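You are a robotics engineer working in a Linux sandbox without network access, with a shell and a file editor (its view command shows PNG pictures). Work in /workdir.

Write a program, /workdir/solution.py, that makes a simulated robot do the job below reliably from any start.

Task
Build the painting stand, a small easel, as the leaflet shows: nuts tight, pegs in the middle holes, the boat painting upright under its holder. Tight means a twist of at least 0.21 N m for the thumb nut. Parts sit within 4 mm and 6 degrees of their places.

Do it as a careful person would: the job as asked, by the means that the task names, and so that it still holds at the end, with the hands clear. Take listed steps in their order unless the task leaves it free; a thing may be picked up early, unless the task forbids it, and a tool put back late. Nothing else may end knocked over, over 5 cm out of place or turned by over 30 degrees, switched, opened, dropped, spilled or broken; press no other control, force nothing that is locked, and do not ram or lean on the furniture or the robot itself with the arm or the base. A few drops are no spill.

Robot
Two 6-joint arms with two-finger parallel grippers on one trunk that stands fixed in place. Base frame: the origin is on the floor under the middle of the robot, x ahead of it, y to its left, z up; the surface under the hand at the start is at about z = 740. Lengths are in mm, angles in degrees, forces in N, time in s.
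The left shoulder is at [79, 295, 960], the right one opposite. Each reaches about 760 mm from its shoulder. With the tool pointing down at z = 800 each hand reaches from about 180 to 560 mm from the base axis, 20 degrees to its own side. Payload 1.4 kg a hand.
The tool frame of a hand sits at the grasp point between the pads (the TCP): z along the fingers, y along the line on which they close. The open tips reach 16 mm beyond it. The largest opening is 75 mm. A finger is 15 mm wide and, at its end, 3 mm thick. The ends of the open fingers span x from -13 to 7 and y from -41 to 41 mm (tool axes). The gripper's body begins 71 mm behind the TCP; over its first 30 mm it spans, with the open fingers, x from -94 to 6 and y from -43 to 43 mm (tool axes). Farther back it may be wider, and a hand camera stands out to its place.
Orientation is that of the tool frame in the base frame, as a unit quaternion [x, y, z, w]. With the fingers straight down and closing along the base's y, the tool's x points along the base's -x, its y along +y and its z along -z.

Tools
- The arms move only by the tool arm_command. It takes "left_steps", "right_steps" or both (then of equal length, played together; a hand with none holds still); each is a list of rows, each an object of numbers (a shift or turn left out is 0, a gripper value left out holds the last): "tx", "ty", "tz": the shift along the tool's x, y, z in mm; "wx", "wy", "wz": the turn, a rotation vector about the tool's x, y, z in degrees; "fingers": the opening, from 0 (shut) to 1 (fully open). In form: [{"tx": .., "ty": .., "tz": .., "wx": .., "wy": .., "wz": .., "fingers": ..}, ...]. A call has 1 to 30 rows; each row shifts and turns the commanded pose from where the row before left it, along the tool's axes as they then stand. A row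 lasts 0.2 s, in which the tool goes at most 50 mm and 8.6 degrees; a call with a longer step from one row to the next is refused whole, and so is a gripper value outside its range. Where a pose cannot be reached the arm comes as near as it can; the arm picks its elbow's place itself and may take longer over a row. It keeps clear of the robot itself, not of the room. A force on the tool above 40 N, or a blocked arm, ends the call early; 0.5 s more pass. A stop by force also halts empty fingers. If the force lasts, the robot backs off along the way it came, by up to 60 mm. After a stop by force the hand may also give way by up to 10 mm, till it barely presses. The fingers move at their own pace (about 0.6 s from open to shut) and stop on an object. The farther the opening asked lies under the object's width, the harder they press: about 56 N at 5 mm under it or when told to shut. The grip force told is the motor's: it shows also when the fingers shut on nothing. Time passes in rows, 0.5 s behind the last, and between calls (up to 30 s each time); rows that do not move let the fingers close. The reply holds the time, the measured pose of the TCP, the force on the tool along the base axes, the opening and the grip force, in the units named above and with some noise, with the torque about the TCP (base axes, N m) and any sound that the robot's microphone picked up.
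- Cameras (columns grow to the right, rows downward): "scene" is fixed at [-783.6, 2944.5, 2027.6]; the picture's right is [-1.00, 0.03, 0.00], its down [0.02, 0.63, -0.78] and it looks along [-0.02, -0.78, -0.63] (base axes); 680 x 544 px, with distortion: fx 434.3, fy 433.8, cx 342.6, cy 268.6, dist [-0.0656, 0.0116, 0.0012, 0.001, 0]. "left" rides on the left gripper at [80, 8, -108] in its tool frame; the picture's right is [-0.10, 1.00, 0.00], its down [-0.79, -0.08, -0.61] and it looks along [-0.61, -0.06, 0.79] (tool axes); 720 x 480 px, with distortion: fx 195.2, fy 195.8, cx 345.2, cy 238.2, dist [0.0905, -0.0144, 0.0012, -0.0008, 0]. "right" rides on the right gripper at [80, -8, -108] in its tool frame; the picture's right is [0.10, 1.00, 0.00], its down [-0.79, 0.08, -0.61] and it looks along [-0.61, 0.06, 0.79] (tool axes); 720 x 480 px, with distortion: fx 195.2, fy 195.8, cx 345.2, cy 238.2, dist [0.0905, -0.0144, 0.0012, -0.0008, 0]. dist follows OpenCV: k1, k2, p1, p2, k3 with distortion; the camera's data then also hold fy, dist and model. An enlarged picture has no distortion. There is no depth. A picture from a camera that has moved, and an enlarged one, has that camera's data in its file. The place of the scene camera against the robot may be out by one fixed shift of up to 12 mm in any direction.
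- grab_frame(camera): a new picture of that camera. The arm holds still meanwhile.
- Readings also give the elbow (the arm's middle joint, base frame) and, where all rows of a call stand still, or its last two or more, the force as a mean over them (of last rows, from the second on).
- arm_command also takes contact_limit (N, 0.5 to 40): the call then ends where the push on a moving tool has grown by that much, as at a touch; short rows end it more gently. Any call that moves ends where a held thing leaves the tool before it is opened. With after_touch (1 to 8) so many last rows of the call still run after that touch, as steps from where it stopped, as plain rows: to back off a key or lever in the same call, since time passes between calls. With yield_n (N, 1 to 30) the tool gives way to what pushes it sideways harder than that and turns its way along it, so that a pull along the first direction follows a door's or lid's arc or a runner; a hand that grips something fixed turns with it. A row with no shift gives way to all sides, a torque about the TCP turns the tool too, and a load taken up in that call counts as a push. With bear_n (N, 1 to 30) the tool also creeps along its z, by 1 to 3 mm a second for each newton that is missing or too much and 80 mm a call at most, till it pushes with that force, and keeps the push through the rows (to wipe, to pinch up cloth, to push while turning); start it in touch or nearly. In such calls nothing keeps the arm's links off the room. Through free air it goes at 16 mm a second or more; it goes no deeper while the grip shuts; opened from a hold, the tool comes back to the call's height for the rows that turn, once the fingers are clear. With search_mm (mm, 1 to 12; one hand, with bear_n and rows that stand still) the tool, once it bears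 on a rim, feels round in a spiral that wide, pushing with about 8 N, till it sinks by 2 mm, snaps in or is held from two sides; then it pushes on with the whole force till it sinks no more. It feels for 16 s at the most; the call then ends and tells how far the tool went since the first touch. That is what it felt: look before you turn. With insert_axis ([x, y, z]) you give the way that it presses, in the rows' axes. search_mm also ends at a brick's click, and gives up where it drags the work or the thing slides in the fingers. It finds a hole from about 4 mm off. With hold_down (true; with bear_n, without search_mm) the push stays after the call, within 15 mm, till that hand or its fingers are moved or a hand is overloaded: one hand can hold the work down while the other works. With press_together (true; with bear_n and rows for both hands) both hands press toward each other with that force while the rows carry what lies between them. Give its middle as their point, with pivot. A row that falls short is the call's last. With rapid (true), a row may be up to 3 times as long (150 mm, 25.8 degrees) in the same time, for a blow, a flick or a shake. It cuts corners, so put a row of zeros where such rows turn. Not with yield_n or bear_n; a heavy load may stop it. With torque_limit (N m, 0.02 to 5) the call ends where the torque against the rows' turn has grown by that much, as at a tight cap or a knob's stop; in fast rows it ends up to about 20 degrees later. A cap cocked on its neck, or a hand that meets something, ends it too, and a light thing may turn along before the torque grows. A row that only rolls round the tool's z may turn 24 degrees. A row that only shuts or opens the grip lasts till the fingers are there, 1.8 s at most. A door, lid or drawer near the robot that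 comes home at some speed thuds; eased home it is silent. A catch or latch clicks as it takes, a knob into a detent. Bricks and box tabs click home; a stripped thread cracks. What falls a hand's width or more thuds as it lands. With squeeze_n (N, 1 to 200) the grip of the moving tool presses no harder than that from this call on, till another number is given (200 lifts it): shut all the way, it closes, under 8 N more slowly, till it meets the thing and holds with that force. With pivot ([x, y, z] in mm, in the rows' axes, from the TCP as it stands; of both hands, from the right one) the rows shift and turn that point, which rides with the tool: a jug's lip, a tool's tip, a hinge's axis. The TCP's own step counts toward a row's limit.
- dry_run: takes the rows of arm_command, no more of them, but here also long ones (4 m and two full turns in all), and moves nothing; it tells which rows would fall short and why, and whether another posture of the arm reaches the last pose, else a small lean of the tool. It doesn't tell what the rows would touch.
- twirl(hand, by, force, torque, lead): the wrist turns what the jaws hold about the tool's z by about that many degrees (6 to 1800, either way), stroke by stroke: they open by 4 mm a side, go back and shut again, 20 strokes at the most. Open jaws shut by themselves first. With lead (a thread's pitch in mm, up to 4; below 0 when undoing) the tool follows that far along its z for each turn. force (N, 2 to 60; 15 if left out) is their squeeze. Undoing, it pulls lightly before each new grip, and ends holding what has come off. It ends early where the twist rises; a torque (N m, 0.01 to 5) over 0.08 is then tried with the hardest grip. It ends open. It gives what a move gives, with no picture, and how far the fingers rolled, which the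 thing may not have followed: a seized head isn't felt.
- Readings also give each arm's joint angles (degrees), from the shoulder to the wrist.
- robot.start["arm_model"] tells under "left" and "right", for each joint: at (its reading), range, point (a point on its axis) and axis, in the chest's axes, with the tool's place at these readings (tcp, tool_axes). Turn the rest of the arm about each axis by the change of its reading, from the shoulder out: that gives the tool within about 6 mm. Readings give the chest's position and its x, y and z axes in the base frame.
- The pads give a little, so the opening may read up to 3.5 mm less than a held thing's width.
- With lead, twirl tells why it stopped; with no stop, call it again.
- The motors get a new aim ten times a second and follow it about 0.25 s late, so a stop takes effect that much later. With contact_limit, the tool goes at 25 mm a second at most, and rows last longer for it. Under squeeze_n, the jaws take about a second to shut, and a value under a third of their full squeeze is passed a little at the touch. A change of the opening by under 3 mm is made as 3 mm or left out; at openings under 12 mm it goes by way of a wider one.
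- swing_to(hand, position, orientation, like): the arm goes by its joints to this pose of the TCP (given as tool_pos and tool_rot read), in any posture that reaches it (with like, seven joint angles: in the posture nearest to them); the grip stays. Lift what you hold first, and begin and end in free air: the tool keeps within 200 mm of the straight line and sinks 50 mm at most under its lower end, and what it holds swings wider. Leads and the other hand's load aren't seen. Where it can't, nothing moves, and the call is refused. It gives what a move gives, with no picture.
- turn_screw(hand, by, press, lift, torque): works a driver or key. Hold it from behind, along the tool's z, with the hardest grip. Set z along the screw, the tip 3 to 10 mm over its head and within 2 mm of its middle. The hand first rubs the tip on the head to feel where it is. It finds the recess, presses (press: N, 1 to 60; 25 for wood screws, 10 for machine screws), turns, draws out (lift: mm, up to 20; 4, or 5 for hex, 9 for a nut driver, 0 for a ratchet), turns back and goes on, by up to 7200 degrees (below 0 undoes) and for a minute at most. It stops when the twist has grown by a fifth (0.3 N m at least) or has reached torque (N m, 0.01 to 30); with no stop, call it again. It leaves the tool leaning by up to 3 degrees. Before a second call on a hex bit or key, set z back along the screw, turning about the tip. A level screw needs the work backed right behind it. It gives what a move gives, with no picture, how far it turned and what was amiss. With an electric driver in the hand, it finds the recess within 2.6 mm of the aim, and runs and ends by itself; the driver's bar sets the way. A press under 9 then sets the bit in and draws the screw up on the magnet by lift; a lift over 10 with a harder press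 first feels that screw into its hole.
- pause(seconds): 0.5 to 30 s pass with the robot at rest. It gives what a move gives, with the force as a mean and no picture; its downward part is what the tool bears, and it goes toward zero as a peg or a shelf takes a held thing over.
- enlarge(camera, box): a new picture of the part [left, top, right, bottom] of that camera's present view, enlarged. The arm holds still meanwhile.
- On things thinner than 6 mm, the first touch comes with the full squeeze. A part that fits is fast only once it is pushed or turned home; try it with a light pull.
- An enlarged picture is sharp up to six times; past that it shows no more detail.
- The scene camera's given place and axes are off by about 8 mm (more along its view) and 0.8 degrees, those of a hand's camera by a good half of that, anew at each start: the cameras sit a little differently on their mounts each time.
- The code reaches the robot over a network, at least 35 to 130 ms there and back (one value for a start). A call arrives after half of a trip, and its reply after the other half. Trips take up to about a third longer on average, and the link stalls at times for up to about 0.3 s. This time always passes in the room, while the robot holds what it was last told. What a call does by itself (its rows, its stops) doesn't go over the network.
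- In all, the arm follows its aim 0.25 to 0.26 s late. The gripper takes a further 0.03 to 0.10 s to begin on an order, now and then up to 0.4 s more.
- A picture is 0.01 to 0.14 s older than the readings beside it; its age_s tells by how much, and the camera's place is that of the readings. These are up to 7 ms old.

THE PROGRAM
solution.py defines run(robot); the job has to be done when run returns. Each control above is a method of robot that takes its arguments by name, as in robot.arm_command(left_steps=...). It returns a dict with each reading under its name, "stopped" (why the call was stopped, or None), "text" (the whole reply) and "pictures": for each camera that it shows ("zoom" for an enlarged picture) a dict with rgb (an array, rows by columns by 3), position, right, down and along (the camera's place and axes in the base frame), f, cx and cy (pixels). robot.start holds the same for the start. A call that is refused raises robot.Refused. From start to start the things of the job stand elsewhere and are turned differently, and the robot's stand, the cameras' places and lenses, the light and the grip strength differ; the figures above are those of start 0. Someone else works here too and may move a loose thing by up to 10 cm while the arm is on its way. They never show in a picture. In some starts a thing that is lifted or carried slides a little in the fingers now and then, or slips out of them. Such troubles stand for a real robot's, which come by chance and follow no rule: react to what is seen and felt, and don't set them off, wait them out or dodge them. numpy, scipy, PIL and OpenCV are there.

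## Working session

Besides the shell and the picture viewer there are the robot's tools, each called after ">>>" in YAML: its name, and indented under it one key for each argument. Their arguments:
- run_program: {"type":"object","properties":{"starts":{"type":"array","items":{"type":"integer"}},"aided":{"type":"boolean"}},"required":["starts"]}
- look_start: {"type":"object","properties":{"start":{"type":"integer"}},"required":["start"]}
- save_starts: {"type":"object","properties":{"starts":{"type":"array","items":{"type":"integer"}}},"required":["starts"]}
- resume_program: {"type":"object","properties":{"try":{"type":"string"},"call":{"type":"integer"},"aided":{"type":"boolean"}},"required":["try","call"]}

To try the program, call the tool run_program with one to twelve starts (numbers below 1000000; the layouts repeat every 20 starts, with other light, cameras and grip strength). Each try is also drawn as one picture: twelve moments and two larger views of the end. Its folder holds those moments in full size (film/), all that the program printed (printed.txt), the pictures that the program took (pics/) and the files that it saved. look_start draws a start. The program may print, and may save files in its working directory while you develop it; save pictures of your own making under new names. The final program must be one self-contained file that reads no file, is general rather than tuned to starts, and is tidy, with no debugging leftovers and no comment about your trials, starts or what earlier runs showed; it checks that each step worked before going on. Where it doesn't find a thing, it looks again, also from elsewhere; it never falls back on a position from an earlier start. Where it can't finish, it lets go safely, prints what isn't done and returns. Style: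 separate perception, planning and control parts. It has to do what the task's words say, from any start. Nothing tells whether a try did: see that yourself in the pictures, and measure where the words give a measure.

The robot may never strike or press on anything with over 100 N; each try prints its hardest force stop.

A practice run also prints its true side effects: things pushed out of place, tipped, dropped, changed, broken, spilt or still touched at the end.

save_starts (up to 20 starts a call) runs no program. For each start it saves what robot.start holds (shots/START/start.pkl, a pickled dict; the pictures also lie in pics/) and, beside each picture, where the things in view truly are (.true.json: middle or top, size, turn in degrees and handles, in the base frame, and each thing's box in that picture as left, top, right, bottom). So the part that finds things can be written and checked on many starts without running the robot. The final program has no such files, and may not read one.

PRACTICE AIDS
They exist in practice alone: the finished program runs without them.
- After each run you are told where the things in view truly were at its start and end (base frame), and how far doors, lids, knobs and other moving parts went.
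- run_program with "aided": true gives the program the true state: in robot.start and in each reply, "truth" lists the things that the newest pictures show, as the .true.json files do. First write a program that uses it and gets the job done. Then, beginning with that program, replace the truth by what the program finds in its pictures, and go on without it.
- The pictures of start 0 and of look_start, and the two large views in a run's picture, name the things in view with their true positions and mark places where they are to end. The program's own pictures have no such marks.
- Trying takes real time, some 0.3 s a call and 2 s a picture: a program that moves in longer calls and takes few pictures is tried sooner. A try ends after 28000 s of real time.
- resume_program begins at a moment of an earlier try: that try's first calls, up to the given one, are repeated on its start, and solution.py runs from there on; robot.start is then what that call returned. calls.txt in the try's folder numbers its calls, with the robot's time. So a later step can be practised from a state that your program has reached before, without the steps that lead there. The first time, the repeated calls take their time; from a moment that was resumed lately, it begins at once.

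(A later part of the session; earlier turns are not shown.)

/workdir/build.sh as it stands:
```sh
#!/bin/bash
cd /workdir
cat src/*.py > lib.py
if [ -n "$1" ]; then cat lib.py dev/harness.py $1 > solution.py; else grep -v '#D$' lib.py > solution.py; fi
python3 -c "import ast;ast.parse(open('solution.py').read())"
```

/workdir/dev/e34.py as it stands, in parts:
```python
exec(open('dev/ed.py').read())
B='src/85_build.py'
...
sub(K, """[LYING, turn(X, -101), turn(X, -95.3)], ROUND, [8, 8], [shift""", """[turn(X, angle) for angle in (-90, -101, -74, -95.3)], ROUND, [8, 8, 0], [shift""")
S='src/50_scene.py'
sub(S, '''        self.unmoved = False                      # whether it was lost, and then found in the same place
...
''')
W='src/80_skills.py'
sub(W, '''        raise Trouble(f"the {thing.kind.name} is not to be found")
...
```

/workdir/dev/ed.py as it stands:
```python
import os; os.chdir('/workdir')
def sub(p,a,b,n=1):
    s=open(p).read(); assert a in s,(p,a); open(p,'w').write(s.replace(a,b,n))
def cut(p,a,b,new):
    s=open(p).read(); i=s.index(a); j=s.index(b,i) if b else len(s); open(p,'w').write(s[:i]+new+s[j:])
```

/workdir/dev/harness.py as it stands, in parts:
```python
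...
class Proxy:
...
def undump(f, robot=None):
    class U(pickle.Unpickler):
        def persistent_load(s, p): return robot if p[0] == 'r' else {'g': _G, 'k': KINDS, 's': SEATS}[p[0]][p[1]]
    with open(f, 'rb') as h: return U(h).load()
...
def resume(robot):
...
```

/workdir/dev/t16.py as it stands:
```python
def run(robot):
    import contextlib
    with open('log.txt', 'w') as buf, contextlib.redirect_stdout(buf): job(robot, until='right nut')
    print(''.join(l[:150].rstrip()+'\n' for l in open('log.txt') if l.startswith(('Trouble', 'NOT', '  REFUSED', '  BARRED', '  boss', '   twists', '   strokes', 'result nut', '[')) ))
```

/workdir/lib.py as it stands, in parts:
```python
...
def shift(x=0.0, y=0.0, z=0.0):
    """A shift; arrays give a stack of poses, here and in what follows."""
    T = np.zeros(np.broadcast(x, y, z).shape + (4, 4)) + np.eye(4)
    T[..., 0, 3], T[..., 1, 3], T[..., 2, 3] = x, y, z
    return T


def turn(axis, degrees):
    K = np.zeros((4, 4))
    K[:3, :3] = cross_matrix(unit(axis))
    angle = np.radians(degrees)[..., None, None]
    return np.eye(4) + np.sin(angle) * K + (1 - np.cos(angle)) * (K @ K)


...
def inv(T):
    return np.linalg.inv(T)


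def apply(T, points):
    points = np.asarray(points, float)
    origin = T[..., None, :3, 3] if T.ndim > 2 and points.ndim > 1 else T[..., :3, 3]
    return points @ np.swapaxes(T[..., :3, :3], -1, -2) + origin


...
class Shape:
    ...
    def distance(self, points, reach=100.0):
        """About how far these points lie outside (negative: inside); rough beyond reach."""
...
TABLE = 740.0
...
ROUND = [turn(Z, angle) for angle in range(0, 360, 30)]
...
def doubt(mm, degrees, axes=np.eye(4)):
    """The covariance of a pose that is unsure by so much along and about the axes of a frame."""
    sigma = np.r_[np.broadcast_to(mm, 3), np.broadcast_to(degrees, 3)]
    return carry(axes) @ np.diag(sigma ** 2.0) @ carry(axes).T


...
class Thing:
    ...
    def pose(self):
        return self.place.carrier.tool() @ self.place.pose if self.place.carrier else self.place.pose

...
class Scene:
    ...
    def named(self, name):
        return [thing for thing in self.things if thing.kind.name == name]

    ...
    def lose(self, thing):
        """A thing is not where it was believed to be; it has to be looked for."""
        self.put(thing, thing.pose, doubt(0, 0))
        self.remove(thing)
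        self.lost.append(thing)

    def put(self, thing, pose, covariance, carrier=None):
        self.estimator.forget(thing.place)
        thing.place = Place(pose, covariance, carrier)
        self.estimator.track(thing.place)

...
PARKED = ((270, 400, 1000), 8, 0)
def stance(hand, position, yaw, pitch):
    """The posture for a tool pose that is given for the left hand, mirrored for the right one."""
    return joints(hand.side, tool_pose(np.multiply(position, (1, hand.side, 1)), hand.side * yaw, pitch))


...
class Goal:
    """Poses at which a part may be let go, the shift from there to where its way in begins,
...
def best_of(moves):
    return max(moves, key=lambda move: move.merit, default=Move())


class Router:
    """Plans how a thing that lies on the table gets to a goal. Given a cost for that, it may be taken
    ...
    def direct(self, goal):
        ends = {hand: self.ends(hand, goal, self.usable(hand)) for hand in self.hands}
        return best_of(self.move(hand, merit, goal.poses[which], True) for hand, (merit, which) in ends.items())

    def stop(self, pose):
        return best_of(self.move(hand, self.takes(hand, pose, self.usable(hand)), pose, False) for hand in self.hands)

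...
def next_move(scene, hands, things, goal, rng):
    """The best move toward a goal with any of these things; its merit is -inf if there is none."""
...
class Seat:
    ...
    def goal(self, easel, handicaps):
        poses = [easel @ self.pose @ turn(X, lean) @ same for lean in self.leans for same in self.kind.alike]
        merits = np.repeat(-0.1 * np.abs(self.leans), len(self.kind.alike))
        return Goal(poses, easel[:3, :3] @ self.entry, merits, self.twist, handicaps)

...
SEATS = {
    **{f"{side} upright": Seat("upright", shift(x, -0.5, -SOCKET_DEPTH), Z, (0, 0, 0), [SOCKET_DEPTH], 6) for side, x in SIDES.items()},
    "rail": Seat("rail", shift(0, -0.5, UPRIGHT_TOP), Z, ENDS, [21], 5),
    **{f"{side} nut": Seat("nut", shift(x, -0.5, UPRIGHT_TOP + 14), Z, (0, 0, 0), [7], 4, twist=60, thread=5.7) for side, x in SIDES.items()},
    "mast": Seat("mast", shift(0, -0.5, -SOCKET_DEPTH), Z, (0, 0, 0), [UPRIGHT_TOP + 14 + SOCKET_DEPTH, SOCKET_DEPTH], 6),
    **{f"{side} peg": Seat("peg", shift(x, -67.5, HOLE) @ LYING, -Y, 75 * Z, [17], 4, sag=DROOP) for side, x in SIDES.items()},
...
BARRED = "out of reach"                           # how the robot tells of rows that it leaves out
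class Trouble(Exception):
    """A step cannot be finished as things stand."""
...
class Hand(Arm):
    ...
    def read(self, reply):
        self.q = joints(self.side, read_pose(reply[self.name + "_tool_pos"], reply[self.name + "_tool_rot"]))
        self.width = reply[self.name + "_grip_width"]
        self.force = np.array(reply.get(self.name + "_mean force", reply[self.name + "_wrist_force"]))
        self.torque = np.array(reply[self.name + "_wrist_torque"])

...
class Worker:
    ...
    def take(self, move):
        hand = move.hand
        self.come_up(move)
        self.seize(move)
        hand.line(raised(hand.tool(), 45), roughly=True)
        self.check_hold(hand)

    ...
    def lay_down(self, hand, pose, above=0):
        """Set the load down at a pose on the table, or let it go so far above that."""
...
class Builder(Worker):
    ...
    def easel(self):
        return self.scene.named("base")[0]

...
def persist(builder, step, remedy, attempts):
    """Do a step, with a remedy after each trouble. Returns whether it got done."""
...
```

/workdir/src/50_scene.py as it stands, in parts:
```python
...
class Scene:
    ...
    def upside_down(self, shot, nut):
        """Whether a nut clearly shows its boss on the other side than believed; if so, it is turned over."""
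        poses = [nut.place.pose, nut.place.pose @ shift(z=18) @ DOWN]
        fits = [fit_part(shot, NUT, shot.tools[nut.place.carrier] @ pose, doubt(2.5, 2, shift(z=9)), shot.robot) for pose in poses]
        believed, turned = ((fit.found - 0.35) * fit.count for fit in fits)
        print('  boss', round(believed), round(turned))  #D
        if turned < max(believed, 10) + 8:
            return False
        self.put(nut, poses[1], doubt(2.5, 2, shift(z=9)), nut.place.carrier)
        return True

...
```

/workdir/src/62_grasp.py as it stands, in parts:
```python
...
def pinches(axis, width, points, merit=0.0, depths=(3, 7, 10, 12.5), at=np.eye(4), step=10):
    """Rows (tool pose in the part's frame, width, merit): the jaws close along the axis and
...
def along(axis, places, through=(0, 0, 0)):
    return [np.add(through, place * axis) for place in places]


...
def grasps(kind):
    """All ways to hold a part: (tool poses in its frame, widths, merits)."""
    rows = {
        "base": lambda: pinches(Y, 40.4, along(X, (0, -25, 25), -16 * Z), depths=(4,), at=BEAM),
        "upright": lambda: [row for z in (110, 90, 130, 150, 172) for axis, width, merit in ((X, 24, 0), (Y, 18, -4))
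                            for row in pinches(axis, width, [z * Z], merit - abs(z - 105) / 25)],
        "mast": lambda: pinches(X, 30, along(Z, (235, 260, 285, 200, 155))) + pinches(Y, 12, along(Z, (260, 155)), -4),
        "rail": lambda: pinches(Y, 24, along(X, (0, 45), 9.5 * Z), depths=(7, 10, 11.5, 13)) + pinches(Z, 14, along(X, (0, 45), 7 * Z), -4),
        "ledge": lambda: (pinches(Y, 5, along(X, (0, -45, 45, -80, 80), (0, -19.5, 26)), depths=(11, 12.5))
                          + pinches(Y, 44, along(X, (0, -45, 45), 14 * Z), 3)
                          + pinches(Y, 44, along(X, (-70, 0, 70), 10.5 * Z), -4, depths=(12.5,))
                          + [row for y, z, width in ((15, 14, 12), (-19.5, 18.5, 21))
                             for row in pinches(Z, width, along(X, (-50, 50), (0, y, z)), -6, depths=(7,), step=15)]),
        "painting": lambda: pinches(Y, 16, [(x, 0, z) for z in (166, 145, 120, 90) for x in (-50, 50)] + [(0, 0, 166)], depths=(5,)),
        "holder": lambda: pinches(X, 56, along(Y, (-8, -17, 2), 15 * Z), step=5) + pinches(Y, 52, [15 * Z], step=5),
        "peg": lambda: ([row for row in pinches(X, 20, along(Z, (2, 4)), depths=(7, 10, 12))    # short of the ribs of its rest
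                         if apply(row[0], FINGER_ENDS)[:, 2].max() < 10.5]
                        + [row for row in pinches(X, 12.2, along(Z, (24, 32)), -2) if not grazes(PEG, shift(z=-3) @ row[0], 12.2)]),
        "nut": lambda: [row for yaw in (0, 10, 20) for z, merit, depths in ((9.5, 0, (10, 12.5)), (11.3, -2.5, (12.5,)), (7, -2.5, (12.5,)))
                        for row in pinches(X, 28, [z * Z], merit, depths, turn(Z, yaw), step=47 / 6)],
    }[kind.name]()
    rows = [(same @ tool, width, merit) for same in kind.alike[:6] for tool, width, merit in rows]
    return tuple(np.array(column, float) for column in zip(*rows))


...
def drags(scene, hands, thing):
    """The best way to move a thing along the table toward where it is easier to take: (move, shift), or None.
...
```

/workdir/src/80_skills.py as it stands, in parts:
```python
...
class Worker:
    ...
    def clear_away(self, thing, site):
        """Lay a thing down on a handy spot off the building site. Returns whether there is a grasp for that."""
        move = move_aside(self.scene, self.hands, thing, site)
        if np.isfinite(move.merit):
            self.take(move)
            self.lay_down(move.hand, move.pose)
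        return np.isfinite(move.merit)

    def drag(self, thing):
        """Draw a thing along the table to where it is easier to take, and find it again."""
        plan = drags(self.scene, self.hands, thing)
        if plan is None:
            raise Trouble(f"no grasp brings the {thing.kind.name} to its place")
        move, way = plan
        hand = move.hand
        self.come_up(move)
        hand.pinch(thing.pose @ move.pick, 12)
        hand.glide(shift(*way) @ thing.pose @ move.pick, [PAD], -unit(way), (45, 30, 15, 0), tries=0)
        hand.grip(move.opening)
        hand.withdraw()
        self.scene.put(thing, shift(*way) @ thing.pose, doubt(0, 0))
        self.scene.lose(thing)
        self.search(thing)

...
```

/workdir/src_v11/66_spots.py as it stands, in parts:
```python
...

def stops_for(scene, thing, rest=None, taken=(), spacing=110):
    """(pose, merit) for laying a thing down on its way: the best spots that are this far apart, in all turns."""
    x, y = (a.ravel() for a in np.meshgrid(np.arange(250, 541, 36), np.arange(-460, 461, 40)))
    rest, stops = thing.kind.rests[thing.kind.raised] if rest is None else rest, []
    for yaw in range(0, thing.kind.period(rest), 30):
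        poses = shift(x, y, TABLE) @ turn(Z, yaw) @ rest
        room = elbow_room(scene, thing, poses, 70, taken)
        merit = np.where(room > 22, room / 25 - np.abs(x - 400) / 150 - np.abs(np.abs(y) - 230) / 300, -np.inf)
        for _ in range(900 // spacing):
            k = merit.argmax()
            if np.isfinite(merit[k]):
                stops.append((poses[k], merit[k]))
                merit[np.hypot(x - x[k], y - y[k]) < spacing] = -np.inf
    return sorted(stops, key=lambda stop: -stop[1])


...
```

View /workdir/v/a.png

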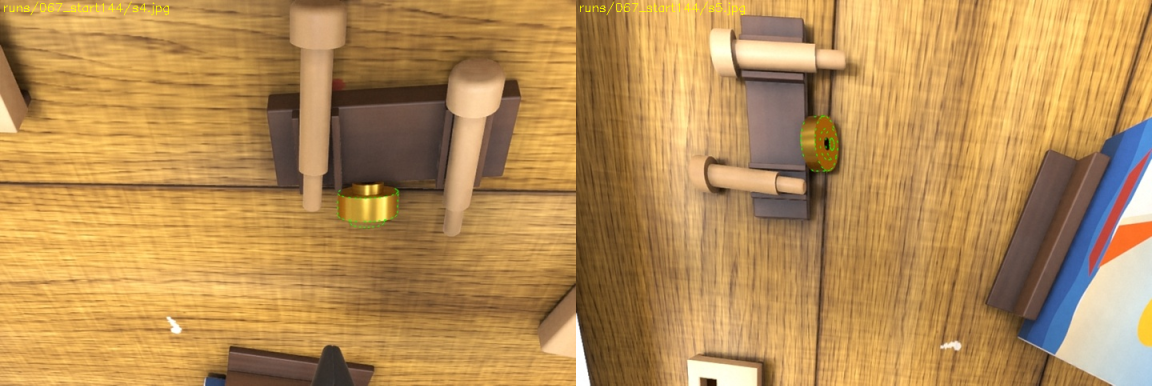

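```bash
cd /workdir && cat src/60_plan.py | sed -n 1,140p; cat src/70_hand.py
```

```text
# =============================================================================
# Planning: free postures, paths and viewpoints
# =============================================================================

NO_LOAD = np.zeros((0, 3))
MARGIN = 20.0
PARKED = ((270, 400, 1000), 8, 0)


def stance(hand, position, yaw, pitch):
    """The posture for a tool pose that is given for the left hand, mirrored for the right one."""
    return joints(hand.side, tool_pose(np.multiply(position, (1, hand.side, 1)), hand.side * yaw, pitch))


def load_points(hand):
    return apply(hand.load.place.pose, hand.load.shape.points) if hand.load else NO_LOAD


def raised(tool, mm):
    return shift(z=mm) @ tool


def way_out(tool):
    """The way by which the fingers leave what lies between them: half along themselves and half upward, along its faces."""
    way = Z - tool[..., :3, 1] * tool[..., 2:3, 1] - tool[..., :3, 2]
    return way / np.maximum(np.linalg.norm(way, axis=-1, keepdims=True), 1e-6)


def backed(tool, mm):
    return shift(*np.moveaxis(way_out(tool) * mm, -1, 0)) @ tool


class Space:
    """The room that one hand has among some (shape, pose) bodies. The other arm counts both where it is and
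    where it is bound for; in a plan for later it is parked, with room to come out and watch."""

    def __init__(self, hand, bodies, load=NO_LOAD, later=False):
        self.hand, self.load, other = hand, load, hand.other
        self.bodies = [(shape, inv(pose)) for shape, pose in bodies]
        centres, radii = balls(other.frames(np.array([stance(other, *PARKED)] if later else [other.q, *other.bound])), other.width)
        self.other = np.vstack(centres), np.tile(radii + 15 * later, len(centres))

    def room(self, q, opening):
        """The clearance in mm of each posture; the trunk and the joints' limits count as obstacles."""
        q = np.reshape(q, (-1, 6))
        room = 5 * (leeway(q) - 1)
        for part in np.array_split(np.flatnonzero(room > -30), len(q) // 300 + 1):
            if len(part):
                room[part] = np.minimum(room[part], self.gaps(q[part], np.broadcast_to(opening, len(q))[part]))
        return room

    def gaps(self, q, opening):
        centres, radii = balls(self.hand.frames(q), opening, self.load)
        wide = radii + np.where(radii > 20, 3, 0)
        gaps = centres[..., 2] - TABLE
        for shape, back in self.bodies:
            gaps = np.minimum(gaps, shape.distance(apply(back, centres), wide + MARGIN + 15))
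        gaps = [gaps - wide]
        read = balls(links(self.hand.side, q), opening, self.load)[0][:, ARM_BALLS:]
        gaps.append(4 * (TRUNK.distance(read, radii[ARM_BALLS:] + 10) - radii[ARM_BALLS:]))
        if len(self.load):
            gaps.append(apart(centres[:, -len(self.load):], 0, centres[:, :ARM_BALLS], radii[:ARM_BALLS]))
        gaps.append(apart(centres, np.where(radii > 0, radii + 20, 0), *self.other))
        return np.hstack(gaps).min(1)

    def allows(self, tools, opening):
        """The least clearance along each list of true tool poses."""
        q = self.hand.solve(tools)
        room = (5 * (leeway(q) - 1)).min(0)
        for postures in q:
            alive = room > 0
            room[alive] = np.minimum(room[alive], self.room(postures[alive], np.broadcast_to(opening, len(room))[alive]))
        return room

    def path(self, start, goal, opening, rng):
        """Postures to go by, or None. The margin tapers off toward ends that have less."""
        ends = self.hand.tool(np.array([start, goal]))
        least = self.room([start, goal], opening) - 1.5

        def free(q, margin):
            away = np.linalg.norm(self.hand.tool(q)[:, None, :3] - ends[:, :3], axis=2) @ (50, 0, 50, 1)
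            return self.room(q, opening) >= np.minimum(margin, (least + 0.006 * margin * away).min(1))

        for margin in (MARGIN, MARGIN / 2):
            route = connect(start, goal, functools.partial(free, margin=margin), rng)
            if route is not None:
                return route
        return None

    def viewpoints(self, points, toward=Z, distance=230.0, blinds=(), unlike=()):
        """Postures from which the hand's camera sees these points past the (shape, pose) blinds,
        best first: from about this way and distance, and from other ways than those in unlike."""
        hand, middle = self.hand, points.mean(0)
        yaw, pitch, roll, far, dip = (a.ravel() for a in np.meshgrid(
            np.arange(-90, 91, 12), np.arange(-12, 85, 12), (-80, -40, 0, 40, 80), distance * np.array([0.85, 1.1, 1.45, 1.9]), (8, 20)))
        turned = tool_pose((0, 0, 0), yaw, pitch, roll)
        rays = (turned @ turn(Y, -dip))[:, :3, 2]
        eyes = middle - rays * far[:, None]
        q = hand.solve(shift(*(eyes - apply(turned, hand.mount()[:3, 3])).T) @ turned)
        merit = -rays @ unit(toward) - np.abs(np.log(far / distance)) - np.abs(q - hand.q) @ REACHES / 6000 - np.abs(roll) / 800
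        for way in unlike:
            merit -= 5 * np.clip(-rays @ way - 0.72, 0, 1)
        order = np.flatnonzero(leeway(q) > 5)
        order = order[np.argsort(-merit[order])]
        clear = (k for part in np.array_split(order, len(order) // 400 + 1) for k in part[self.room(q[part], hand.width) > MARGIN])
        order = np.array(list(itertools.islice(clear, 100)), int)
        for k in order:
            sights = points - eyes[k]
            free = (1 - trace(blinds, eyes[k], sights)[0]) * np.linalg.norm(sights, axis=1) < 4
            lines = eyes[k] + sights[:, None] * np.linspace(0.2, 0.9, 8)[:, None]
            free &= apart(lines, 0, self.other[0][:BODY_BALLS], self.other[1][:BODY_BALLS]).min(1) > -5
            merit[k] += 2.5 * free.mean()
        return q[order[np.argsort(-merit[order])]]


def passable(a, b, free):
    count = int(np.abs(b - a) @ REACHES / 12) + 3
    way = np.linspace(a, b, count)[1:-1]
    return free(way[count // 16::count // 8 + 1]).all() and free(way).all()


def connect(start, goal, free, rng, rounds=120):
    """Grow branches of free postures from both ends till two of them meet; then cut the corners."""
    trees, fresh = ([[start]], [[goal]]), [[start]]
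    for k in range(rounds):
        here, there = trees[k % 2], trees[1 - k % 2]
        tips = np.array([branch[-1] for branch in there])
        lengths = np.abs(np.array([branch[-1] for branch in fresh or here])[:, None] - tips) @ REACHES
        for i in np.argsort(lengths.min(1))[:3]:
            route = (fresh or here)[i] + there[lengths[i].argmin()][::-1]
            if passable((fresh or here)[i][-1], tips[lengths[i].argmin()], free):
                return shortened(route[::-1] if k % 2 else route, free)
        aims = start + rng.uniform(-0.1, 1.1, (24, 1)) * (goal - start)
        aims += (rng.normal(size=(24, 6)) * (22, 22, 22, 25, 20, 25) - (0, 14, 0, 0, 0, 0)) * rng.uniform(0.3, 2, (24, 1))
        stems = np.linalg.norm((aims[:, None] - tips) * REACHES, axis=2).argmin(1)
        ways = aims - tips[stems]
        ways *= 12 / (np.abs(ways) @ REACHES)[:, None]
        shoots = tips[stems, None] + ways[:, None] * np.arange(1, 17)[:, None]


# =============================================================================
# Control: moving one hand
# =============================================================================

FIELD = np.array([(110.0, 0.0), (590.0, 400.0)])  # the part of a hand camera's picture that is of use
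BARRED = "out of reach"                           # how the robot tells of rows that it leaves out


class Trouble(Exception):
    """A step cannot be finished as things stand."""


class Slipped(Trouble):
    """The load has left the fingers."""


def read_pose(position, quaternion):
    pose = shift(*position)
    pose[:3, :3] = Rotation.from_quat(quaternion).as_matrix()
    return pose


def camera_pose(picture):
    return frame(picture["right"], picture["along"], picture["position"])


def eased(count):
    share = np.arange(1, count + 1) / count
    return share * share * (3 - 2 * share)


class Hand(Arm):
    """An arm that can be moved. q is the posture that it reads, aim the one that it was told."""

    LAG = 0.6                                     # degrees that friction leaves between the two
    STIFFNESS = np.repeat((1.4, 0.175), 3)        # N m for a degree between the two

    def __init__(self, robot, name, at_rest):
        picture = robot.grab_frame(camera=name)["pictures"][name]
        tool = read_pose(at_rest[name + "_tool_pos"], at_rest[name + "_tool_rot"])
        super().__init__(SIDE[name], inv(tool) @ camera_pose(picture))
        self.robot, self.name, self.lens = robot, name, View(picture, None)
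        self.other, self.load, self.bound = None, None, ()
        self.read(at_rest)
        self.aim, self.opening, self.span, self.slipped = self.q, self.width, 0.0, False

    def read(self, reply):
        self.q = joints(self.side, read_pose(reply[self.name + "_tool_pos"], reply[self.name + "_tool_rot"]))
        self.width = reply[self.name + "_grip_width"]
        self.force = np.array(reply.get(self.name + "_mean force", reply[self.name + "_wrist_force"]))
        self.torque = np.array(reply[self.name + "_wrist_torque"])

    @property
    def holds(self):
        return self.load is not None and not self.slipped and self.width > self.span - 3

    @property
    def lag(self):
        """The part of the aim's lead that only overcomes friction."""
        return np.clip(self.aim - self.q, -self.LAG, self.LAG)

    def lean(self, force, point):
        """The lead at which the soft joints exert just this force, through this point."""
        screws = self.slopes(self.q)[:, :6].T
        speeds = screws[:, :3] + np.cross(np.radians(screws[:, 3:]), point)
        return np.degrees(speeds @ force) / 1000 / self.STIFFNESS

    def rows(self, postures):
        poses = links(self.side, np.array([self.aim, *postures]))[-1]
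        return [dict(zip(("tx", "ty", "tz", "wx", "wy", "wz"), to_step(step).tolist()))
                for step in inv(poses[:-1]) @ poses[1:]]

    def paced(self, postures):
        """These postures, with more of them in between where one row would step too far."""
        corners = np.array([self.aim, *postures])
        poses = links(self.side, corners)[-1]
        counts = [int(max(mm / 48, degrees / 8.4)) + 1 for mm, degrees in map(gap, poses[:-1], poses[1:])]
        return np.vstack([np.linspace(a, b, count + 1)[1:] for a, b, count in zip(corners, corners[1:], counts)])

    def may_go(self, postures):
        """Whether the robot would let the hand go by these postures."""
        text = self.robot.dry_run(**{self.name + "_steps": self.rows(postures)})["text"]
        if "fall short" in text and len(postures) > 1: print("  BARRED", self.name, self.q, postures[-1], self.other.q, text[:50], text[text.find("(row"):][:150])  #D
        return "fall short" not in text

    def command(self, rows, **options):
        reply = self.robot.arm_command(**{self.name + "_steps": rows}, **options)
        self.read(reply)
        self.other.read(reply)
        return reply

    def play(self, postures, opening=None, **options):
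        """Aim at these postures, one a row. Returns why that was stopped, or None."""
        postures = self.paced(postures)
        for first in range(0, len(postures), 30):
            part = postures[first:first + 30]
            rows = self.rows(part)
            if opening is not None:
                self.opening, rows[0]["fingers"] = opening, float(np.clip(opening / WIDEST, 0, 1))
            lead, reply = self.aim - self.q, self.command(rows, **options)
            stopped = reply["stopped"]
            if not stopped and BARRED in reply["text"]:
                print("  REFUSED", self.name, self.q, self.other.q, reply["text"][reply["text"].index("out of reach"):][:170])  #D
                self.aim = self.q + lead
                return BARRED
            self.aim = self.q if stopped else part[-1]
            if stopped and self.load and "left the tool" in stopped:
                self.slipped = True
                raise Slipped(f"the {self.load.kind.name} has slipped out of the fingers")
            if stopped:
                return stopped
        return None

    def sweep(self, start, end):
        """The postures, one a row, of a smooth move by the joints."""
        poses = links(self.side, np.linspace(start, end, 9))[-1]
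        rows = 8 * max(max(mm / 44, degrees / 7.8) for mm, degrees in map(gap, poses[:-1], poses[1:]))
        return start + np.outer(eased(math.ceil(1.5 * max(rows, np.abs(end - start).max() / 11)) + 1), end - start)

    def travel(self, path, opening=None):
        """Go through free air by these postures, if the robot would go all the way. Returns why not, or None."""
        corners = [self.aim, *path]
        way = np.vstack([self.sweep(a, b) for a, b in zip(corners, corners[1:])])
        stopped = self.play(way, opening) if self.may_go(way[::-1][::len(way) // 30 + 1][::-1]) else BARRED
        self.aim = self.q + self.lag
        return stopped

    def line(self, tool, stride=12.0, rest=0, roughly=False):
        """Go straight to a true pose, by at most stride mm a row, and rest there for some rows;
        roughly is only as near to it as the joints allow."""
        start = self.tool()
        mm, degrees = gap(start, tool)
        count = math.ceil(1.5 * max(mm / stride, degrees / 6)) + (mm > 4)
        way = self.solve(np.array([blend(start, tool, share) for share in [*eased(max(count, 1)), *[1] * rest]]))
        if leeway(way).min() < 0 and not roughly:
            raise Trouble(f"the {self.name} hand cannot reach there")
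        return self.play(np.clip(way, *LIMITS) + self.aim - self.q)

    def withdraw(self):
        """Draw the open fingers back from what lies between them."""
        self.line(backed(self.tool(), 45), roughly=True)

    def press(self, tool, lead):
        """Aim beyond a true pose near by, by this lead of the joints."""
        aim = self.solve(tool) + lead
        if leeway(aim) < 0:
            raise Trouble(f"the {self.name} hand cannot reach there")
        self.play([*self.sweep(self.aim, aim), aim])

    def miss(self, tool, points, way=np.zeros(3)):
        """How far these points of the tool are off from where a true pose has them, across a way."""
        off = apply(self.tool(), points) - apply(tool, points)
        return np.linalg.norm(off - np.outer(off @ way, way), axis=1).max()

    def glide(self, tool, points, way, stages, within=0.6, tries=6):
        """Come up to a true pose against a way, stopping at these distances from it, so that friction
        stays on one side of the joints; then nudge the hand till these points of it are in line."""
        for out in stages:
            self.line(shift(*way * out) @ tool)
        for _ in range(tries):
            if self.miss(tool, points, way) < within:
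                break
            self.line(blend(self.tool(), shift(*way * stages[-1]) @ tool, 0.7))

    def shove(self, tool, way, most):
        """Push with the fingertips by short steps against a way, till a little past a true pose or with the most force."""
        force, lag = 0, self.lag
        for _ in range(20):
            before = self.tool()[:3, 3]
            out = (before - tool[:3, 3]) @ way
            if out < -3 or force > most:
                break
            self.press(shift(*way * (out - 3)) @ tool, lag + self.lean(-force * way, apply(self.tool(), PAD)))
            force += 2 * ((before - self.tool()[:3, 3]) @ way < 1.2)
        self.relax()

    def wiggle(self, way, radius):
        """Keep pushing, and go twice round a circle across a way, with a little twist about it."""
        tool, phase = self.tool(), np.linspace(0, 4 * np.pi, 21)[1:]
        size = radius * np.minimum(1, 2 * np.sin(phase / 4))
        circle = shift(size * np.cos(phase), size * np.sin(phase)) @ turn(Z, 0.4 * size * np.sin(1.5 * phase))
        self.play(self.solve(about(frame(np.roll(way, 1), way, apply(tool, PAD)), circle) @ tool) + self.aim - self.q)

    def relax(self):
        """Stop pushing on whatever is touched."""
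        lead = self.aim - self.q
        self.play(self.sweep(self.aim, self.aim - lead + np.clip(lead, -0.3, 0.3)))

    def grip(self, opening, **options):
        return self.play([self.aim] * 2, opening, **options)

    def pinch(self, tool, squeeze):
        """Go in to a true pose from just before it, and shut the fingers there; a little farther
        out if the robot would not let the hand come so near to its trunk."""
        tools = shift(x=np.arange(0, 5, 1.5)) @ tool
        tool = next((out for out in tools if self.may_go([self.solve(shift(x=-2.5) @ out) + self.aim - self.q])), tool)
        self.glide(tool, [PAD], way_out(tool), (18, 5, 0), within=1.0, tries=2)
        self.grip(0, squeeze_n=squeeze)

    def picture(self, box):
        """An enlarged picture, placed by what is known of the arm's errors."""
        picture = self.robot.enlarge(camera=self.name, box=[float(edge) for edge in box])["pictures"]["zoom"]
        self.q = joints(self.side, camera_pose(picture) @ inv(self.seat))
        return Shot(picture, self, (self, self.other))

    def picture_of(self, points, border=15.0):
        """An enlarged picture of what lies this near to these points."""
        self.lens.pose = self.tool() @ self.mount()
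        pixels = self.lens.project(np.vstack([points + border * way for way in (X, Y, Z, -X, -Y, -Z)]))
        pixels = np.clip(pixels, *FIELD)
        size = np.maximum(np.ptp(pixels, axis=0), (150, 110))
        middle = np.clip((pixels.min(0) + pixels.max(0)) / 2, FIELD[0] + size / 2, FIELD[1] - size / 2)
        return self.picture(np.r_[middle - size / 2, middle + size / 2])
```

```bash
cd /workdir && python3 - <<'E'
exec(open('dev/ed.py').read())
sub('src/62_grasp.py','''        "nut": lambda: [row for yaw in (0, 10, 20) for z, merit, depths in ((9.5, 0, (10, 12.5)), (11.3, -2.5, (12.5,)), (7, -2.5, (12.5,)))
                        for row in pinches(X, 28, [z * Z], merit, depths, turn(Z, yaw), step=47 / 6)],''',
'''        "nut": lambda: ([row for yaw in (0, 10, 20) for z, merit, depths in ((9.5, 0, (10, 12.5)), (11.3, -2.5, (12.5,)), (7, -2.5, (12.5,)))
                         for row in pinches(X, 28, [z * Z], merit, depths, turn(Z, yaw), step=47 / 6)]
                        + pinches(Z, 14, along(X, (-4, 4), 7 * Z), -6, depths=(12.5,), step=15)),''')
sub('src/80_skills.py','''    def drag(self, thing):
        """Draw a thing along the table to where it is easier to take, and find it again."""
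        plan = drags(self.scene, self.hands, thing)
        if plan is None:
            raise Trouble(f"no grasp brings the {thing.kind.name} to its place")
''','''    def unblock(self, thing):
        """Lay aside one of the parts that hem a thing in."""
        if not any(self.clear_away(other, self.scene.named("base")[0].pose) for other in neighbours(self.scene, thing)):
            raise Trouble(f"the {thing.kind.name} cannot be got at")

    def drag(self, thing):
        """Draw a thing along the table to where it is easier to take, and find it again."""
        plan = drags(self.scene, self.hands, thing)
        if plan is None:
            return self.unblock(thing)
''')
sub('src/66_spots.py','''def stops_for(''','''def neighbours(scene, thing):
    """The loose parts that lie close by a thing, the nearest first."""
    points, loose = apply(thing.pose, thing.shape.skin), [seat.kind for seat in SEATS.values()]
    gaps = {other: other.shape.distance(apply(inv(other.pose), points), 60).min()
            for other in scene.things if other is not thing and other.kind in loose}
    return sorted((other for other in gaps if gaps[other] < 50), key=gaps.get)


def stops_for(''')
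E
./build.sh dev/t16.py
```

```text
(no output)
```

>>> resume_program:
  try: "066_start144"
  call: 438

```text
start 144: the program ran to its end; ended at 1023 s after 179 calls; force stops 0; side effects: none; picture: runs/068_start144/film.png
truly, at the start (base frame, mm): easel base middle [406.0, 44.0, 775.0], turned 99.0 degrees; easel upright middle [278.0, 350.0, 749.0], turned 1.0 degrees; ledge peg middle [298.0, -162.0, 758.0], turned -87.0 degrees; easel upright middle [323.0, 343.0, 749.0], turned 2.0 degrees; ledge peg middle [301.0, -222.0, 758.0], turned -87.0 degrees; easel mast middle [203.0, 387.0, 746.0], turned 3.0 degrees; cross rail middle [375.0, 340.0, 747.0], turned -92.0 degrees; canvas ledge middle [460.0, 343.0, 755.0], turned -93.0 degrees; canvas holder middle [256.0, -371.0, 751.0], turned 89.0 degrees; boat painting middle [498.0, -240.0, 836.0], turned -101.0 degrees; thumb nut middle [218.0, 152.0, 747.0], turned -11.0 degrees; thumb nut middle [401.0, -287.0, 747.0], turned -65.0 degrees; peg rest middle [295.0, -192.0, 749.0], turned -87.0 degrees; slotted rest middle [498.0, -240.0, 755.0], turned -101.0 degrees; leaflet middle [690.0, 332.0, 873.0], turned -81.0 degrees
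truly, at the end (base frame, mm): easel base middle [343.0, 49.0, 775.0], turned -104.0 degrees; easel upright middle [318.0, -48.0, 872.0], turned 76.0 degrees; ledge peg middle [298.0, -162.0, 758.0], turned -87.0 degrees; easel upright middle [366.0, 146.0, 872.0], turned 76.0 degrees; ledge peg middle [301.0, -222.0, 758.0], turned -87.0 degrees; easel mast middle [203.0, 387.0, 746.0], turned 3.0 degrees; cross rail middle [355.0, 46.0, 962.0], turned -104.0 degrees; canvas ledge middle [460.0, 343.0, 755.0], turned -93.0 degrees; canvas holder middle [256.0, -371.0, 751.0], turned 89.0 degrees; boat painting middle [498.0, -240.0, 836.0], turned -101.0 degrees; thumb nut middle [380.0, 142.0, 976.0], turned 54.0 degrees; thumb nut middle [332.0, -51.0, 976.0], turned -23.0 degrees; peg rest middle [295.0, -192.0, 749.0], turned -87.0 degrees; slotted rest middle [498.0, -240.0, 755.0], turned -101.0 degrees
[438] take nut right m=5.8 last=True at [ 395. -287.  762.] z=[ 4. -1. -9.] w=28.0 skew=0
  boss 51 29
  boss 52 29
  boss 52 28
   twists 0.12 [5, 3, 9, 12, 15, 16, 18, 21, 24, 47]
   twists 0.12 [7, 15, 25, 29, 33, 38]
   strokes 15 15 19 right
result nut [-0.7  0.4 -1. ] [-1.2 -0.1  0.7]
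```

```bash
cd /workdir && sed -n '450,475p' runs/067_start144/calls.txt | cut -c1-120; grep -n "" runs/066_start144/calls.txt | sed -n '455,462p' | cut -c1-120; ls dev/t*.py
```

```text
450 701.4 s arm_command
451 703.3 s arm_command
452 703.4 s enlarge
453 703.9 s dry_run
454 706.0 s arm_command
455 707.0 s arm_command
456 708.0 s arm_command
457 708.0 s dry_run
458 710.5 s arm_command
459 710.7 s dry_run
460 713.9 s arm_command
461 713.9 s enlarge
462 714.3 s dry_run
463 717.5 s arm_command
464 717.6 s dry_run
465 721.8 s arm_command
466 721.8 s enlarge
467 722.0 s dry_run
468 726.5 s arm_command
469 726.6 s enlarge
470 733.1 s arm_command
471 734.0 s arm_command
472 734.2 s dry_run
473 737.2 s arm_command
474 737.4 s dry_run
475 740.4 s arm_command
455:455 707.1 s arm_command
456:456 707.2 s dry_run
457:457 709.8 s arm_command
458:458 709.9 s dry_run
459:459 713.0 s arm_command
460:460 713.1 s enlarge
461:461 713.5 s dry_run
462:462 716.6 s arm_command
dev/t1.py
dev/t10.py
dev/t11.py
dev/t12.py
dev/t13.py
dev/t14.py
dev/t15.py
dev/t16.py
dev/t17.py
dev/t2.py
dev/t3.py
dev/t4.py
dev/t5.py
dev/t6.py
dev/t7.py
dev/t8.py
dev/t9.py
```

```bash
cd /workdir && cat > dev/t18.py <<'E'
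def run(robot):
    import contextlib
    with open('log.txt', 'w') as buf, contextlib.redirect_stdout(buf):
        R = Proxy(robot)
        w, R.n, name = undump('/workdir/runs/066_start144/cp_687.4_376.6.pkl', R)
        for h in w.hands: h.read(R.start); h.aim = h.q; h.slipped = False; h.bound = ()
        nut, = w.scene.named('nut')
        w.scene.put(nut, shift(-45, 40) @ nut.pose, doubt(0, 0)); w.scene.lose(nut)
        print('OK' if persist(w, functools.partial(w.fit, SEATS['right nut']), w.recover, 6) else 'NOT DONE')
    print(''.join(l[:150].rstrip()+'\n' for l in open('log.txt') if l.startswith(('Trouble', 'NOT', 'OK', '  REFUSED', '  BARRED', '  boss', '   twists', '   strokes', 'result nut', '[')) ))
E
./build.sh dev/t18.py
```

```text
(no output)
```

>>> resume_program:
  try: "067_start144"
  call: 458

```text
start 144: the program ran to its end; ended at 1536 s after 538 calls; force stops 0; side effects: none; picture: runs/069_start144/film.png
truly, at the start (base frame, mm): easel base middle [406.0, 44.0, 775.0], turned 99.0 degrees; easel upright middle [278.0, 350.0, 749.0], turned 1.0 degrees; ledge peg middle [298.0, -162.0, 758.0], turned -87.0 degrees; easel upright middle [323.0, 343.0, 749.0], turned 2.0 degrees; ledge peg middle [301.0, -222.0, 758.0], turned -87.0 degrees; easel mast middle [203.0, 387.0, 746.0], turned 3.0 degrees; cross rail middle [375.0, 340.0, 747.0], turned -92.0 degrees; canvas ledge middle [460.0, 343.0, 755.0], turned -93.0 degrees; canvas holder middle [256.0, -371.0, 751.0], turned 89.0 degrees; boat painting middle [498.0, -240.0, 836.0], turned -101.0 degrees; thumb nut middle [218.0, 152.0, 747.0], turned -11.0 degrees; thumb nut middle [401.0, -287.0, 747.0], turned -65.0 degrees; peg rest middle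 [295.0, -192.0, 749.0], turned -87.0 degrees; slotted rest middle [498.0, -240.0, 755.0], turned -101.0 degrees; leaflet middle [690.0, 332.0, 873.0], turned -81.0 degrees
truly, at the end (base frame, mm): easel base middle [343.0, 48.0, 775.0], turned -104.0 degrees; easel upright middle [320.0, -49.0, 871.0], turned 76.0 degrees; ledge peg middle [298.0, -162.0, 758.0], turned -87.0 degrees; easel upright middle [366.0, 145.0, 871.0], turned 76.0 degrees; ledge peg middle [301.0, -222.0, 758.0], turned -87.0 degrees; easel mast middle [203.0, 387.0, 746.0], turned 3.0 degrees; cross rail middle [356.0, 45.0, 962.0], turned -103.0 degrees; canvas ledge middle [460.0, 343.0, 755.0], turned -93.0 degrees; canvas holder middle [256.0, -371.0, 751.0], turned 89.0 degrees; boat painting middle [498.0, -240.0, 836.0], turned -101.0 degrees; thumb nut middle [381.0, 142.0, 976.0], turned 55.0 degrees; thumb nut middle [334.0, -53.0, 976.0], turned -141.0 degrees; peg rest middle [295.0, -192.0, 749.0], turned -87.0 degrees; slotted rest middle [498.0, -240.0, 755.0], turned -101.0 degrees
[445] search nut[ 356. -248.  747.]
Trouble: the right hand met something on its way
[471] search nut[ 356. -248.  747.]
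[491] take nut right m=5.8 last=True at [ 447. -409.  762.] z=[ 3.  3. -9.] w=28.0 skew=0
  boss 38 42
  boss 39 44
  boss 39 46
  boss 37 44
  boss 38 43
  boss 37 43
  boss 40 46
Trouble: the nut does not catch its thread
[710] put_away
  boss 44 45
[725] take nut right m=4.9 last=False at [ 393. -385.  762.] z=[-0.  4. -9.] w=28.0 skew=0
Trouble: the nut is not where it was
[738] search nut[ 393. -381.  746.]
[747] take nut right m=12.5 last=False at [ 443. -465.  760.] z=[ -0.  -0. -10.] w=28.0 skew=0
  boss 45 33
[758] pass_on
  boss 39 41
  boss 36 40
  boss 34 31
[792] take nut left m=6.4 last=True at [352. 424. 763.] z=[ 4. -3. -9.] w=28.0 skew=0
  boss 49 17
  boss 43 18
  boss 42 17
   twists 0.14 [5, 11, 17, 20, 20, 20, 23, 31, 30, 30]
   twists 0.14 [14, 10, 6, 13, 19, 30, 36, 36]
   strokes 17 17 17 left
result nut [ 2.1 -0.6 -1.1] [-0.7 -0.3  0.1]
OK
```

```bash
cd /workdir && python3 - <<'E'
exec(open('dev/ed.py').read())
sub('src/50_scene.py','''        if turned < max(believed, 10) + 8:
''','''        if turned < max(believed, 10) + (1 if poses[0][2, 2] < -0.7 else 8):     # a boss that points away shows well
''')
E
cat > dev/t18.py <<'E'
def run(robot):
    import contextlib
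    with open('log.txt', 'w') as buf, contextlib.redirect_stdout(buf):
        R, w, name = resume(robot)
        nut, = w.scene.named('nut')
        r = Router(w.scene, w.hands, nut)
        move = best_of(r.stop(pose @ same) for pose, _ in stops_for(w.scene, nut, nut.kind.rests[2])[:14] for same in ROUND[:1])
        w.take(move)
        try: w.lay_down(move.hand, move.pose)
        except Trouble as t: print('Trouble', t)
        if nut in w.scene.things: w.scene.lose(nut)
        print('OK' if persist(w, functools.partial(w.fit, SEATS['right nut']), w.recover, 6) else 'NOT DONE')
    print(''.join(l[:150].rstrip()+'\n' for l in open('log.txt') if l.startswith(('Trouble', 'NOT', 'OK', '  REFUSED', '  BARRED', '  boss', '   twists', '   strokes', 'result nut', '[')) ))
E
./build.sh dev/t18.py
```

```text
(no output)
```

>>> resume_program:
  try: "066_start144"
  call: 438

```text
start 144: the program crashed; ended at 697 s after 5 calls; force stops 0; side effects: easel post0 is still touched; picture: runs/070_start144/film.png
truly, at the start (base frame, mm): easel base middle [406.0, 44.0, 775.0], turned 99.0 degrees; easel upright middle [278.0, 350.0, 749.0], turned 1.0 degrees; ledge peg middle [298.0, -162.0, 758.0], turned -87.0 degrees; easel upright middle [323.0, 343.0, 749.0], turned 2.0 degrees; ledge peg middle [301.0, -222.0, 758.0], turned -87.0 degrees; easel mast middle [203.0, 387.0, 746.0], turned 3.0 degrees; cross rail middle [375.0, 340.0, 747.0], turned -92.0 degrees; canvas ledge middle [460.0, 343.0, 755.0], turned -93.0 degrees; canvas holder middle [256.0, -371.0, 751.0], turned 89.0 degrees; boat painting middle [498.0, -240.0, 836.0], turned -101.0 degrees; thumb nut middle [218.0, 152.0, 747.0], turned -11.0 degrees; thumb nut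 middle [401.0, -287.0, 747.0], turned -65.0 degrees; peg rest middle [295.0, -192.0, 749.0], turned -87.0 degrees; slotted rest middle [498.0, -240.0, 755.0], turned -101.0 degrees; leaflet middle [690.0, 332.0, 873.0], turned -81.0 degrees
truly, at the end (base frame, mm): easel base middle [344.0, 47.0, 775.0], turned -103.0 degrees; easel upright middle [323.0, -50.0, 871.0], turned 77.0 degrees; ledge peg middle [298.0, -162.0, 758.0], turned -87.0 degrees; easel upright middle [367.0, 144.0, 871.0], turned 77.0 degrees; ledge peg middle [301.0, -222.0, 758.0], turned -87.0 degrees; easel mast middle [203.0, 387.0, 746.0], turned 3.0 degrees; cross rail middle [358.0, 44.0, 962.0], turned -102.0 degrees; canvas ledge middle [460.0, 343.0, 755.0], turned -93.0 degrees; canvas holder middle [256.0, -371.0, 751.0], turned 89.0 degrees; boat painting middle [498.0, -240.0, 836.0], turned -101.0 degrees; thumb nut middle [381.0, 141.0, 976.0], turned 55.0 degrees; thumb nut middle [401.0, -287.0, 747.0], turned -65.0 degrees; peg rest middle [295.0, -192.0, 749.0], turned -87.0 degrees; slotted rest middle [498.0, -240.0, 755.0], turned -101.0 degrees
Traceback (most recent call last):
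  File "solution.py", line 2943, in run
    w.take(move)
    ~~~~~~^^^^^^
  File "solution.py", line 2892, in _t
    _take(w, move)
    ~~~~~^^^^^^^^^
  File "solution.py", line 2182, in take
    self.seize(move)
    ~~~~~~~~~~^^^^^^
  File "solution.py", line 2162, in seize
    hand.pinch(tool, 200)
    ~~~~~~~~~~^^^^^^^^^^^
  File "solution.py", line 2024, in pinch
    self.glide(tool, [PAD], way_out(tool), (18, 5, 0), within=1.0, tries=2)
    ~~~~~~~~~~^^^^^^^^^^^^^^^^^^^^^^^^^^^^^^^^^^^^^^^^^^^^^^^^^^^^^^^^^^^^^
  File "solution.py", line 1986, in glide
    self.line(shift(*way * out) @ tool)
    ~~~~~~~~~^^^^^^^^^^^^^^^^^^^^^^^^^^
  File "solution.py", line 1963, in line
    raise Trouble(f"the {self.name} hand cannot reach there")
<run_path>.Trouble: the left hand cannot reach there
```

```bash
cd /workdir/dev && cat > q1.py <<'E'
exec(open('off.py').read())
w = undump('/workdir/runs/066_start144/cp_687.4_376.6.pkl')[0]
nut, = w.scene.named('nut')
import time
r = Router(w.scene, w.hands, nut)
t=time.time()
ms=[r.stop(pose @ same) for pose, _ in stops_for(w.scene, nut, nut.kind.rests[2])[:10] for same in ROUND]
print(sorted([round(m.merit,1) for m in ms])[-5:], time.time()-t)
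for h in w.hands: h.q = stance(h,*PARKED)
for yaw in (0,45,90,135,180,225,270,315):
    w.scene.put(nut, shift(391,-389,TABLE)@turn(Z,yaw)@nut.kind.rests[2], doubt(1,1))
    t=time.time()
    m = next_move(w.scene, w.hands, [nut], SEATS['right nut'].goal(w.easel.pose, {}), w.rng)
    print(yaw, round(m.merit,1), m.hand and m.hand.name, m.width, m.last, m.then is not None, round(time.time()-t))
E
OMP_NUM_THREADS=1 python3 q1.py
```

```text
[np.float64(-inf), np.float64(-inf), np.float64(-inf), np.float64(-inf), np.float64(-inf)] 0.8407154083251953
0 7.8 right 28.0 True False 1
45 7.8 right 28.0 True False 0
90 7.8 right 28.0 True False 0
135 7.0 right 28.0 True False 0
180 7.4 right 28.0 True False 0
225 -inf None 0 False False 25
270 -inf None 0 False False 24
315 7.1 right 28.0 True False 0
```

```bash
cd /workdir && cat > dev/t18.py <<'E'
def run(robot):
    import contextlib
    with open('log.txt', 'w') as buf, contextlib.redirect_stdout(buf):
        R, w, name = resume(robot)
        nut, = w.scene.named('nut')
        r = Router(w.scene, w.hands, nut)
        stops = [pose for pose, _ in stops_for(w.scene, nut, nut.kind.rests[2]) if pose[1, 3] < -300][:10]
        for above in (2, 5, 8, 12, 16, 22):
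            move = r.direct(Goal([shift(z=above) @ pose @ same for pose in stops for same in ROUND]))
            if np.isfinite(move.merit): break
        print('[above', above, move.merit, move.pose[:3, 3])
        if np.isfinite(move.merit):
            w.take(move)
            try: w.lay_down(move.hand, shift(z=-above) @ move.pose, above)
            except Trouble as t: print('Trouble', t)
            if nut in w.scene.things: w.scene.lose(nut)
            print('OK' if persist(w, functools.partial(w.fit, SEATS['right nut']), w.recover, 6) else 'NOT DONE')
    print(''.join(l[:150].rstrip()+'\n' for l in open('log.txt') if l.startswith(('Trouble', 'NOT', 'OK', '  REFUSED', '  BARRED', '  boss', '   twists', '   strokes', 'result nut', '[')) ))
E
./build.sh dev/t18.py
```

```text
(no output)
```

>>> resume_program:
  try: "066_start144"
  call: 438

```text
start 144: the program ran to its end; ended at 1114 s after 229 calls; force stops 0; side effects: none; picture: runs/071_start144/film.png
truly, at the start (base frame, mm): easel base middle [406.0, 44.0, 775.0], turned 99.0 degrees; easel upright middle [278.0, 350.0, 749.0], turned 1.0 degrees; ledge peg middle [298.0, -162.0, 758.0], turned -87.0 degrees; easel upright middle [323.0, 343.0, 749.0], turned 2.0 degrees; ledge peg middle [301.0, -222.0, 758.0], turned -87.0 degrees; easel mast middle [203.0, 387.0, 746.0], turned 3.0 degrees; cross rail middle [375.0, 340.0, 747.0], turned -92.0 degrees; canvas ledge middle [460.0, 343.0, 755.0], turned -93.0 degrees; canvas holder middle [256.0, -371.0, 751.0], turned 89.0 degrees; boat painting middle [498.0, -240.0, 836.0], turned -101.0 degrees; thumb nut middle [218.0, 152.0, 747.0], turned -11.0 degrees; thumb nut middle [401.0, -287.0, 747.0], turned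 -65.0 degrees; peg rest middle [295.0, -192.0, 749.0], turned -87.0 degrees; slotted rest middle [498.0, -240.0, 755.0], turned -101.0 degrees; leaflet middle [690.0, 332.0, 873.0], turned -81.0 degrees
truly, at the end (base frame, mm): easel base middle [342.0, 48.0, 775.0], turned -104.0 degrees; easel upright middle [318.0, -49.0, 871.0], turned 76.0 degrees; ledge peg middle [298.0, -162.0, 758.0], turned -87.0 degrees; easel upright middle [367.0, 145.0, 871.0], turned 76.0 degrees; ledge peg middle [301.0, -222.0, 758.0], turned -87.0 degrees; easel mast middle [203.0, 387.0, 746.0], turned 3.0 degrees; cross rail middle [356.0, 45.0, 962.0], turned -104.0 degrees; canvas ledge middle [460.0, 343.0, 755.0], turned -93.0 degrees; canvas holder middle [256.0, -371.0, 751.0], turned 89.0 degrees; boat painting middle [498.0, -240.0, 836.0], turned -101.0 degrees; thumb nut middle [382.0, 141.0, 976.0], turned 54.0 degrees; thumb nut middle [333.0, -53.0, 976.0], turned -171.0 degrees; peg rest middle [295.0, -192.0, 749.0], turned -87.0 degrees; slotted rest middle [498.0, -240.0, 755.0], turned -101.0 degrees
[above 8 2.8585655667366408 [ 397.5 -333.9  762. ]
[438] take nut right m=2.9 last=True at [ 396. -296.  759.] z=[ 4.  6. -7.] w=28.0 skew=0
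  boss 23 -4
  boss 37 4
Trouble the nut is not where it was
[468] search nut[ 394. -340.  754.]
[476] take nut right m=5.8 last=True at [ 406. -330.  762.] z=[ 1.  4. -9.] w=28.0 skew=0
Trouble: the nut is not where it was
[487] search nut[ 407. -324.  747.]
[495] take nut right m=5.8 last=True at [ 455. -406.  762.] z=[ 1. -4. -9.] w=28.0 skew=0
  boss 50 25
  boss 50 25
  boss 51 27
   twists 0.11 [7, 9, 7, 15, 17, 21, 20, 26, 33, 36]
   twists 0.11 [6, 16, 20, 38, 40]
   strokes 15 15 19 right
result nut [-0.2  1.8 -1.8] [-0.6  0.7  0.1]
OK
```

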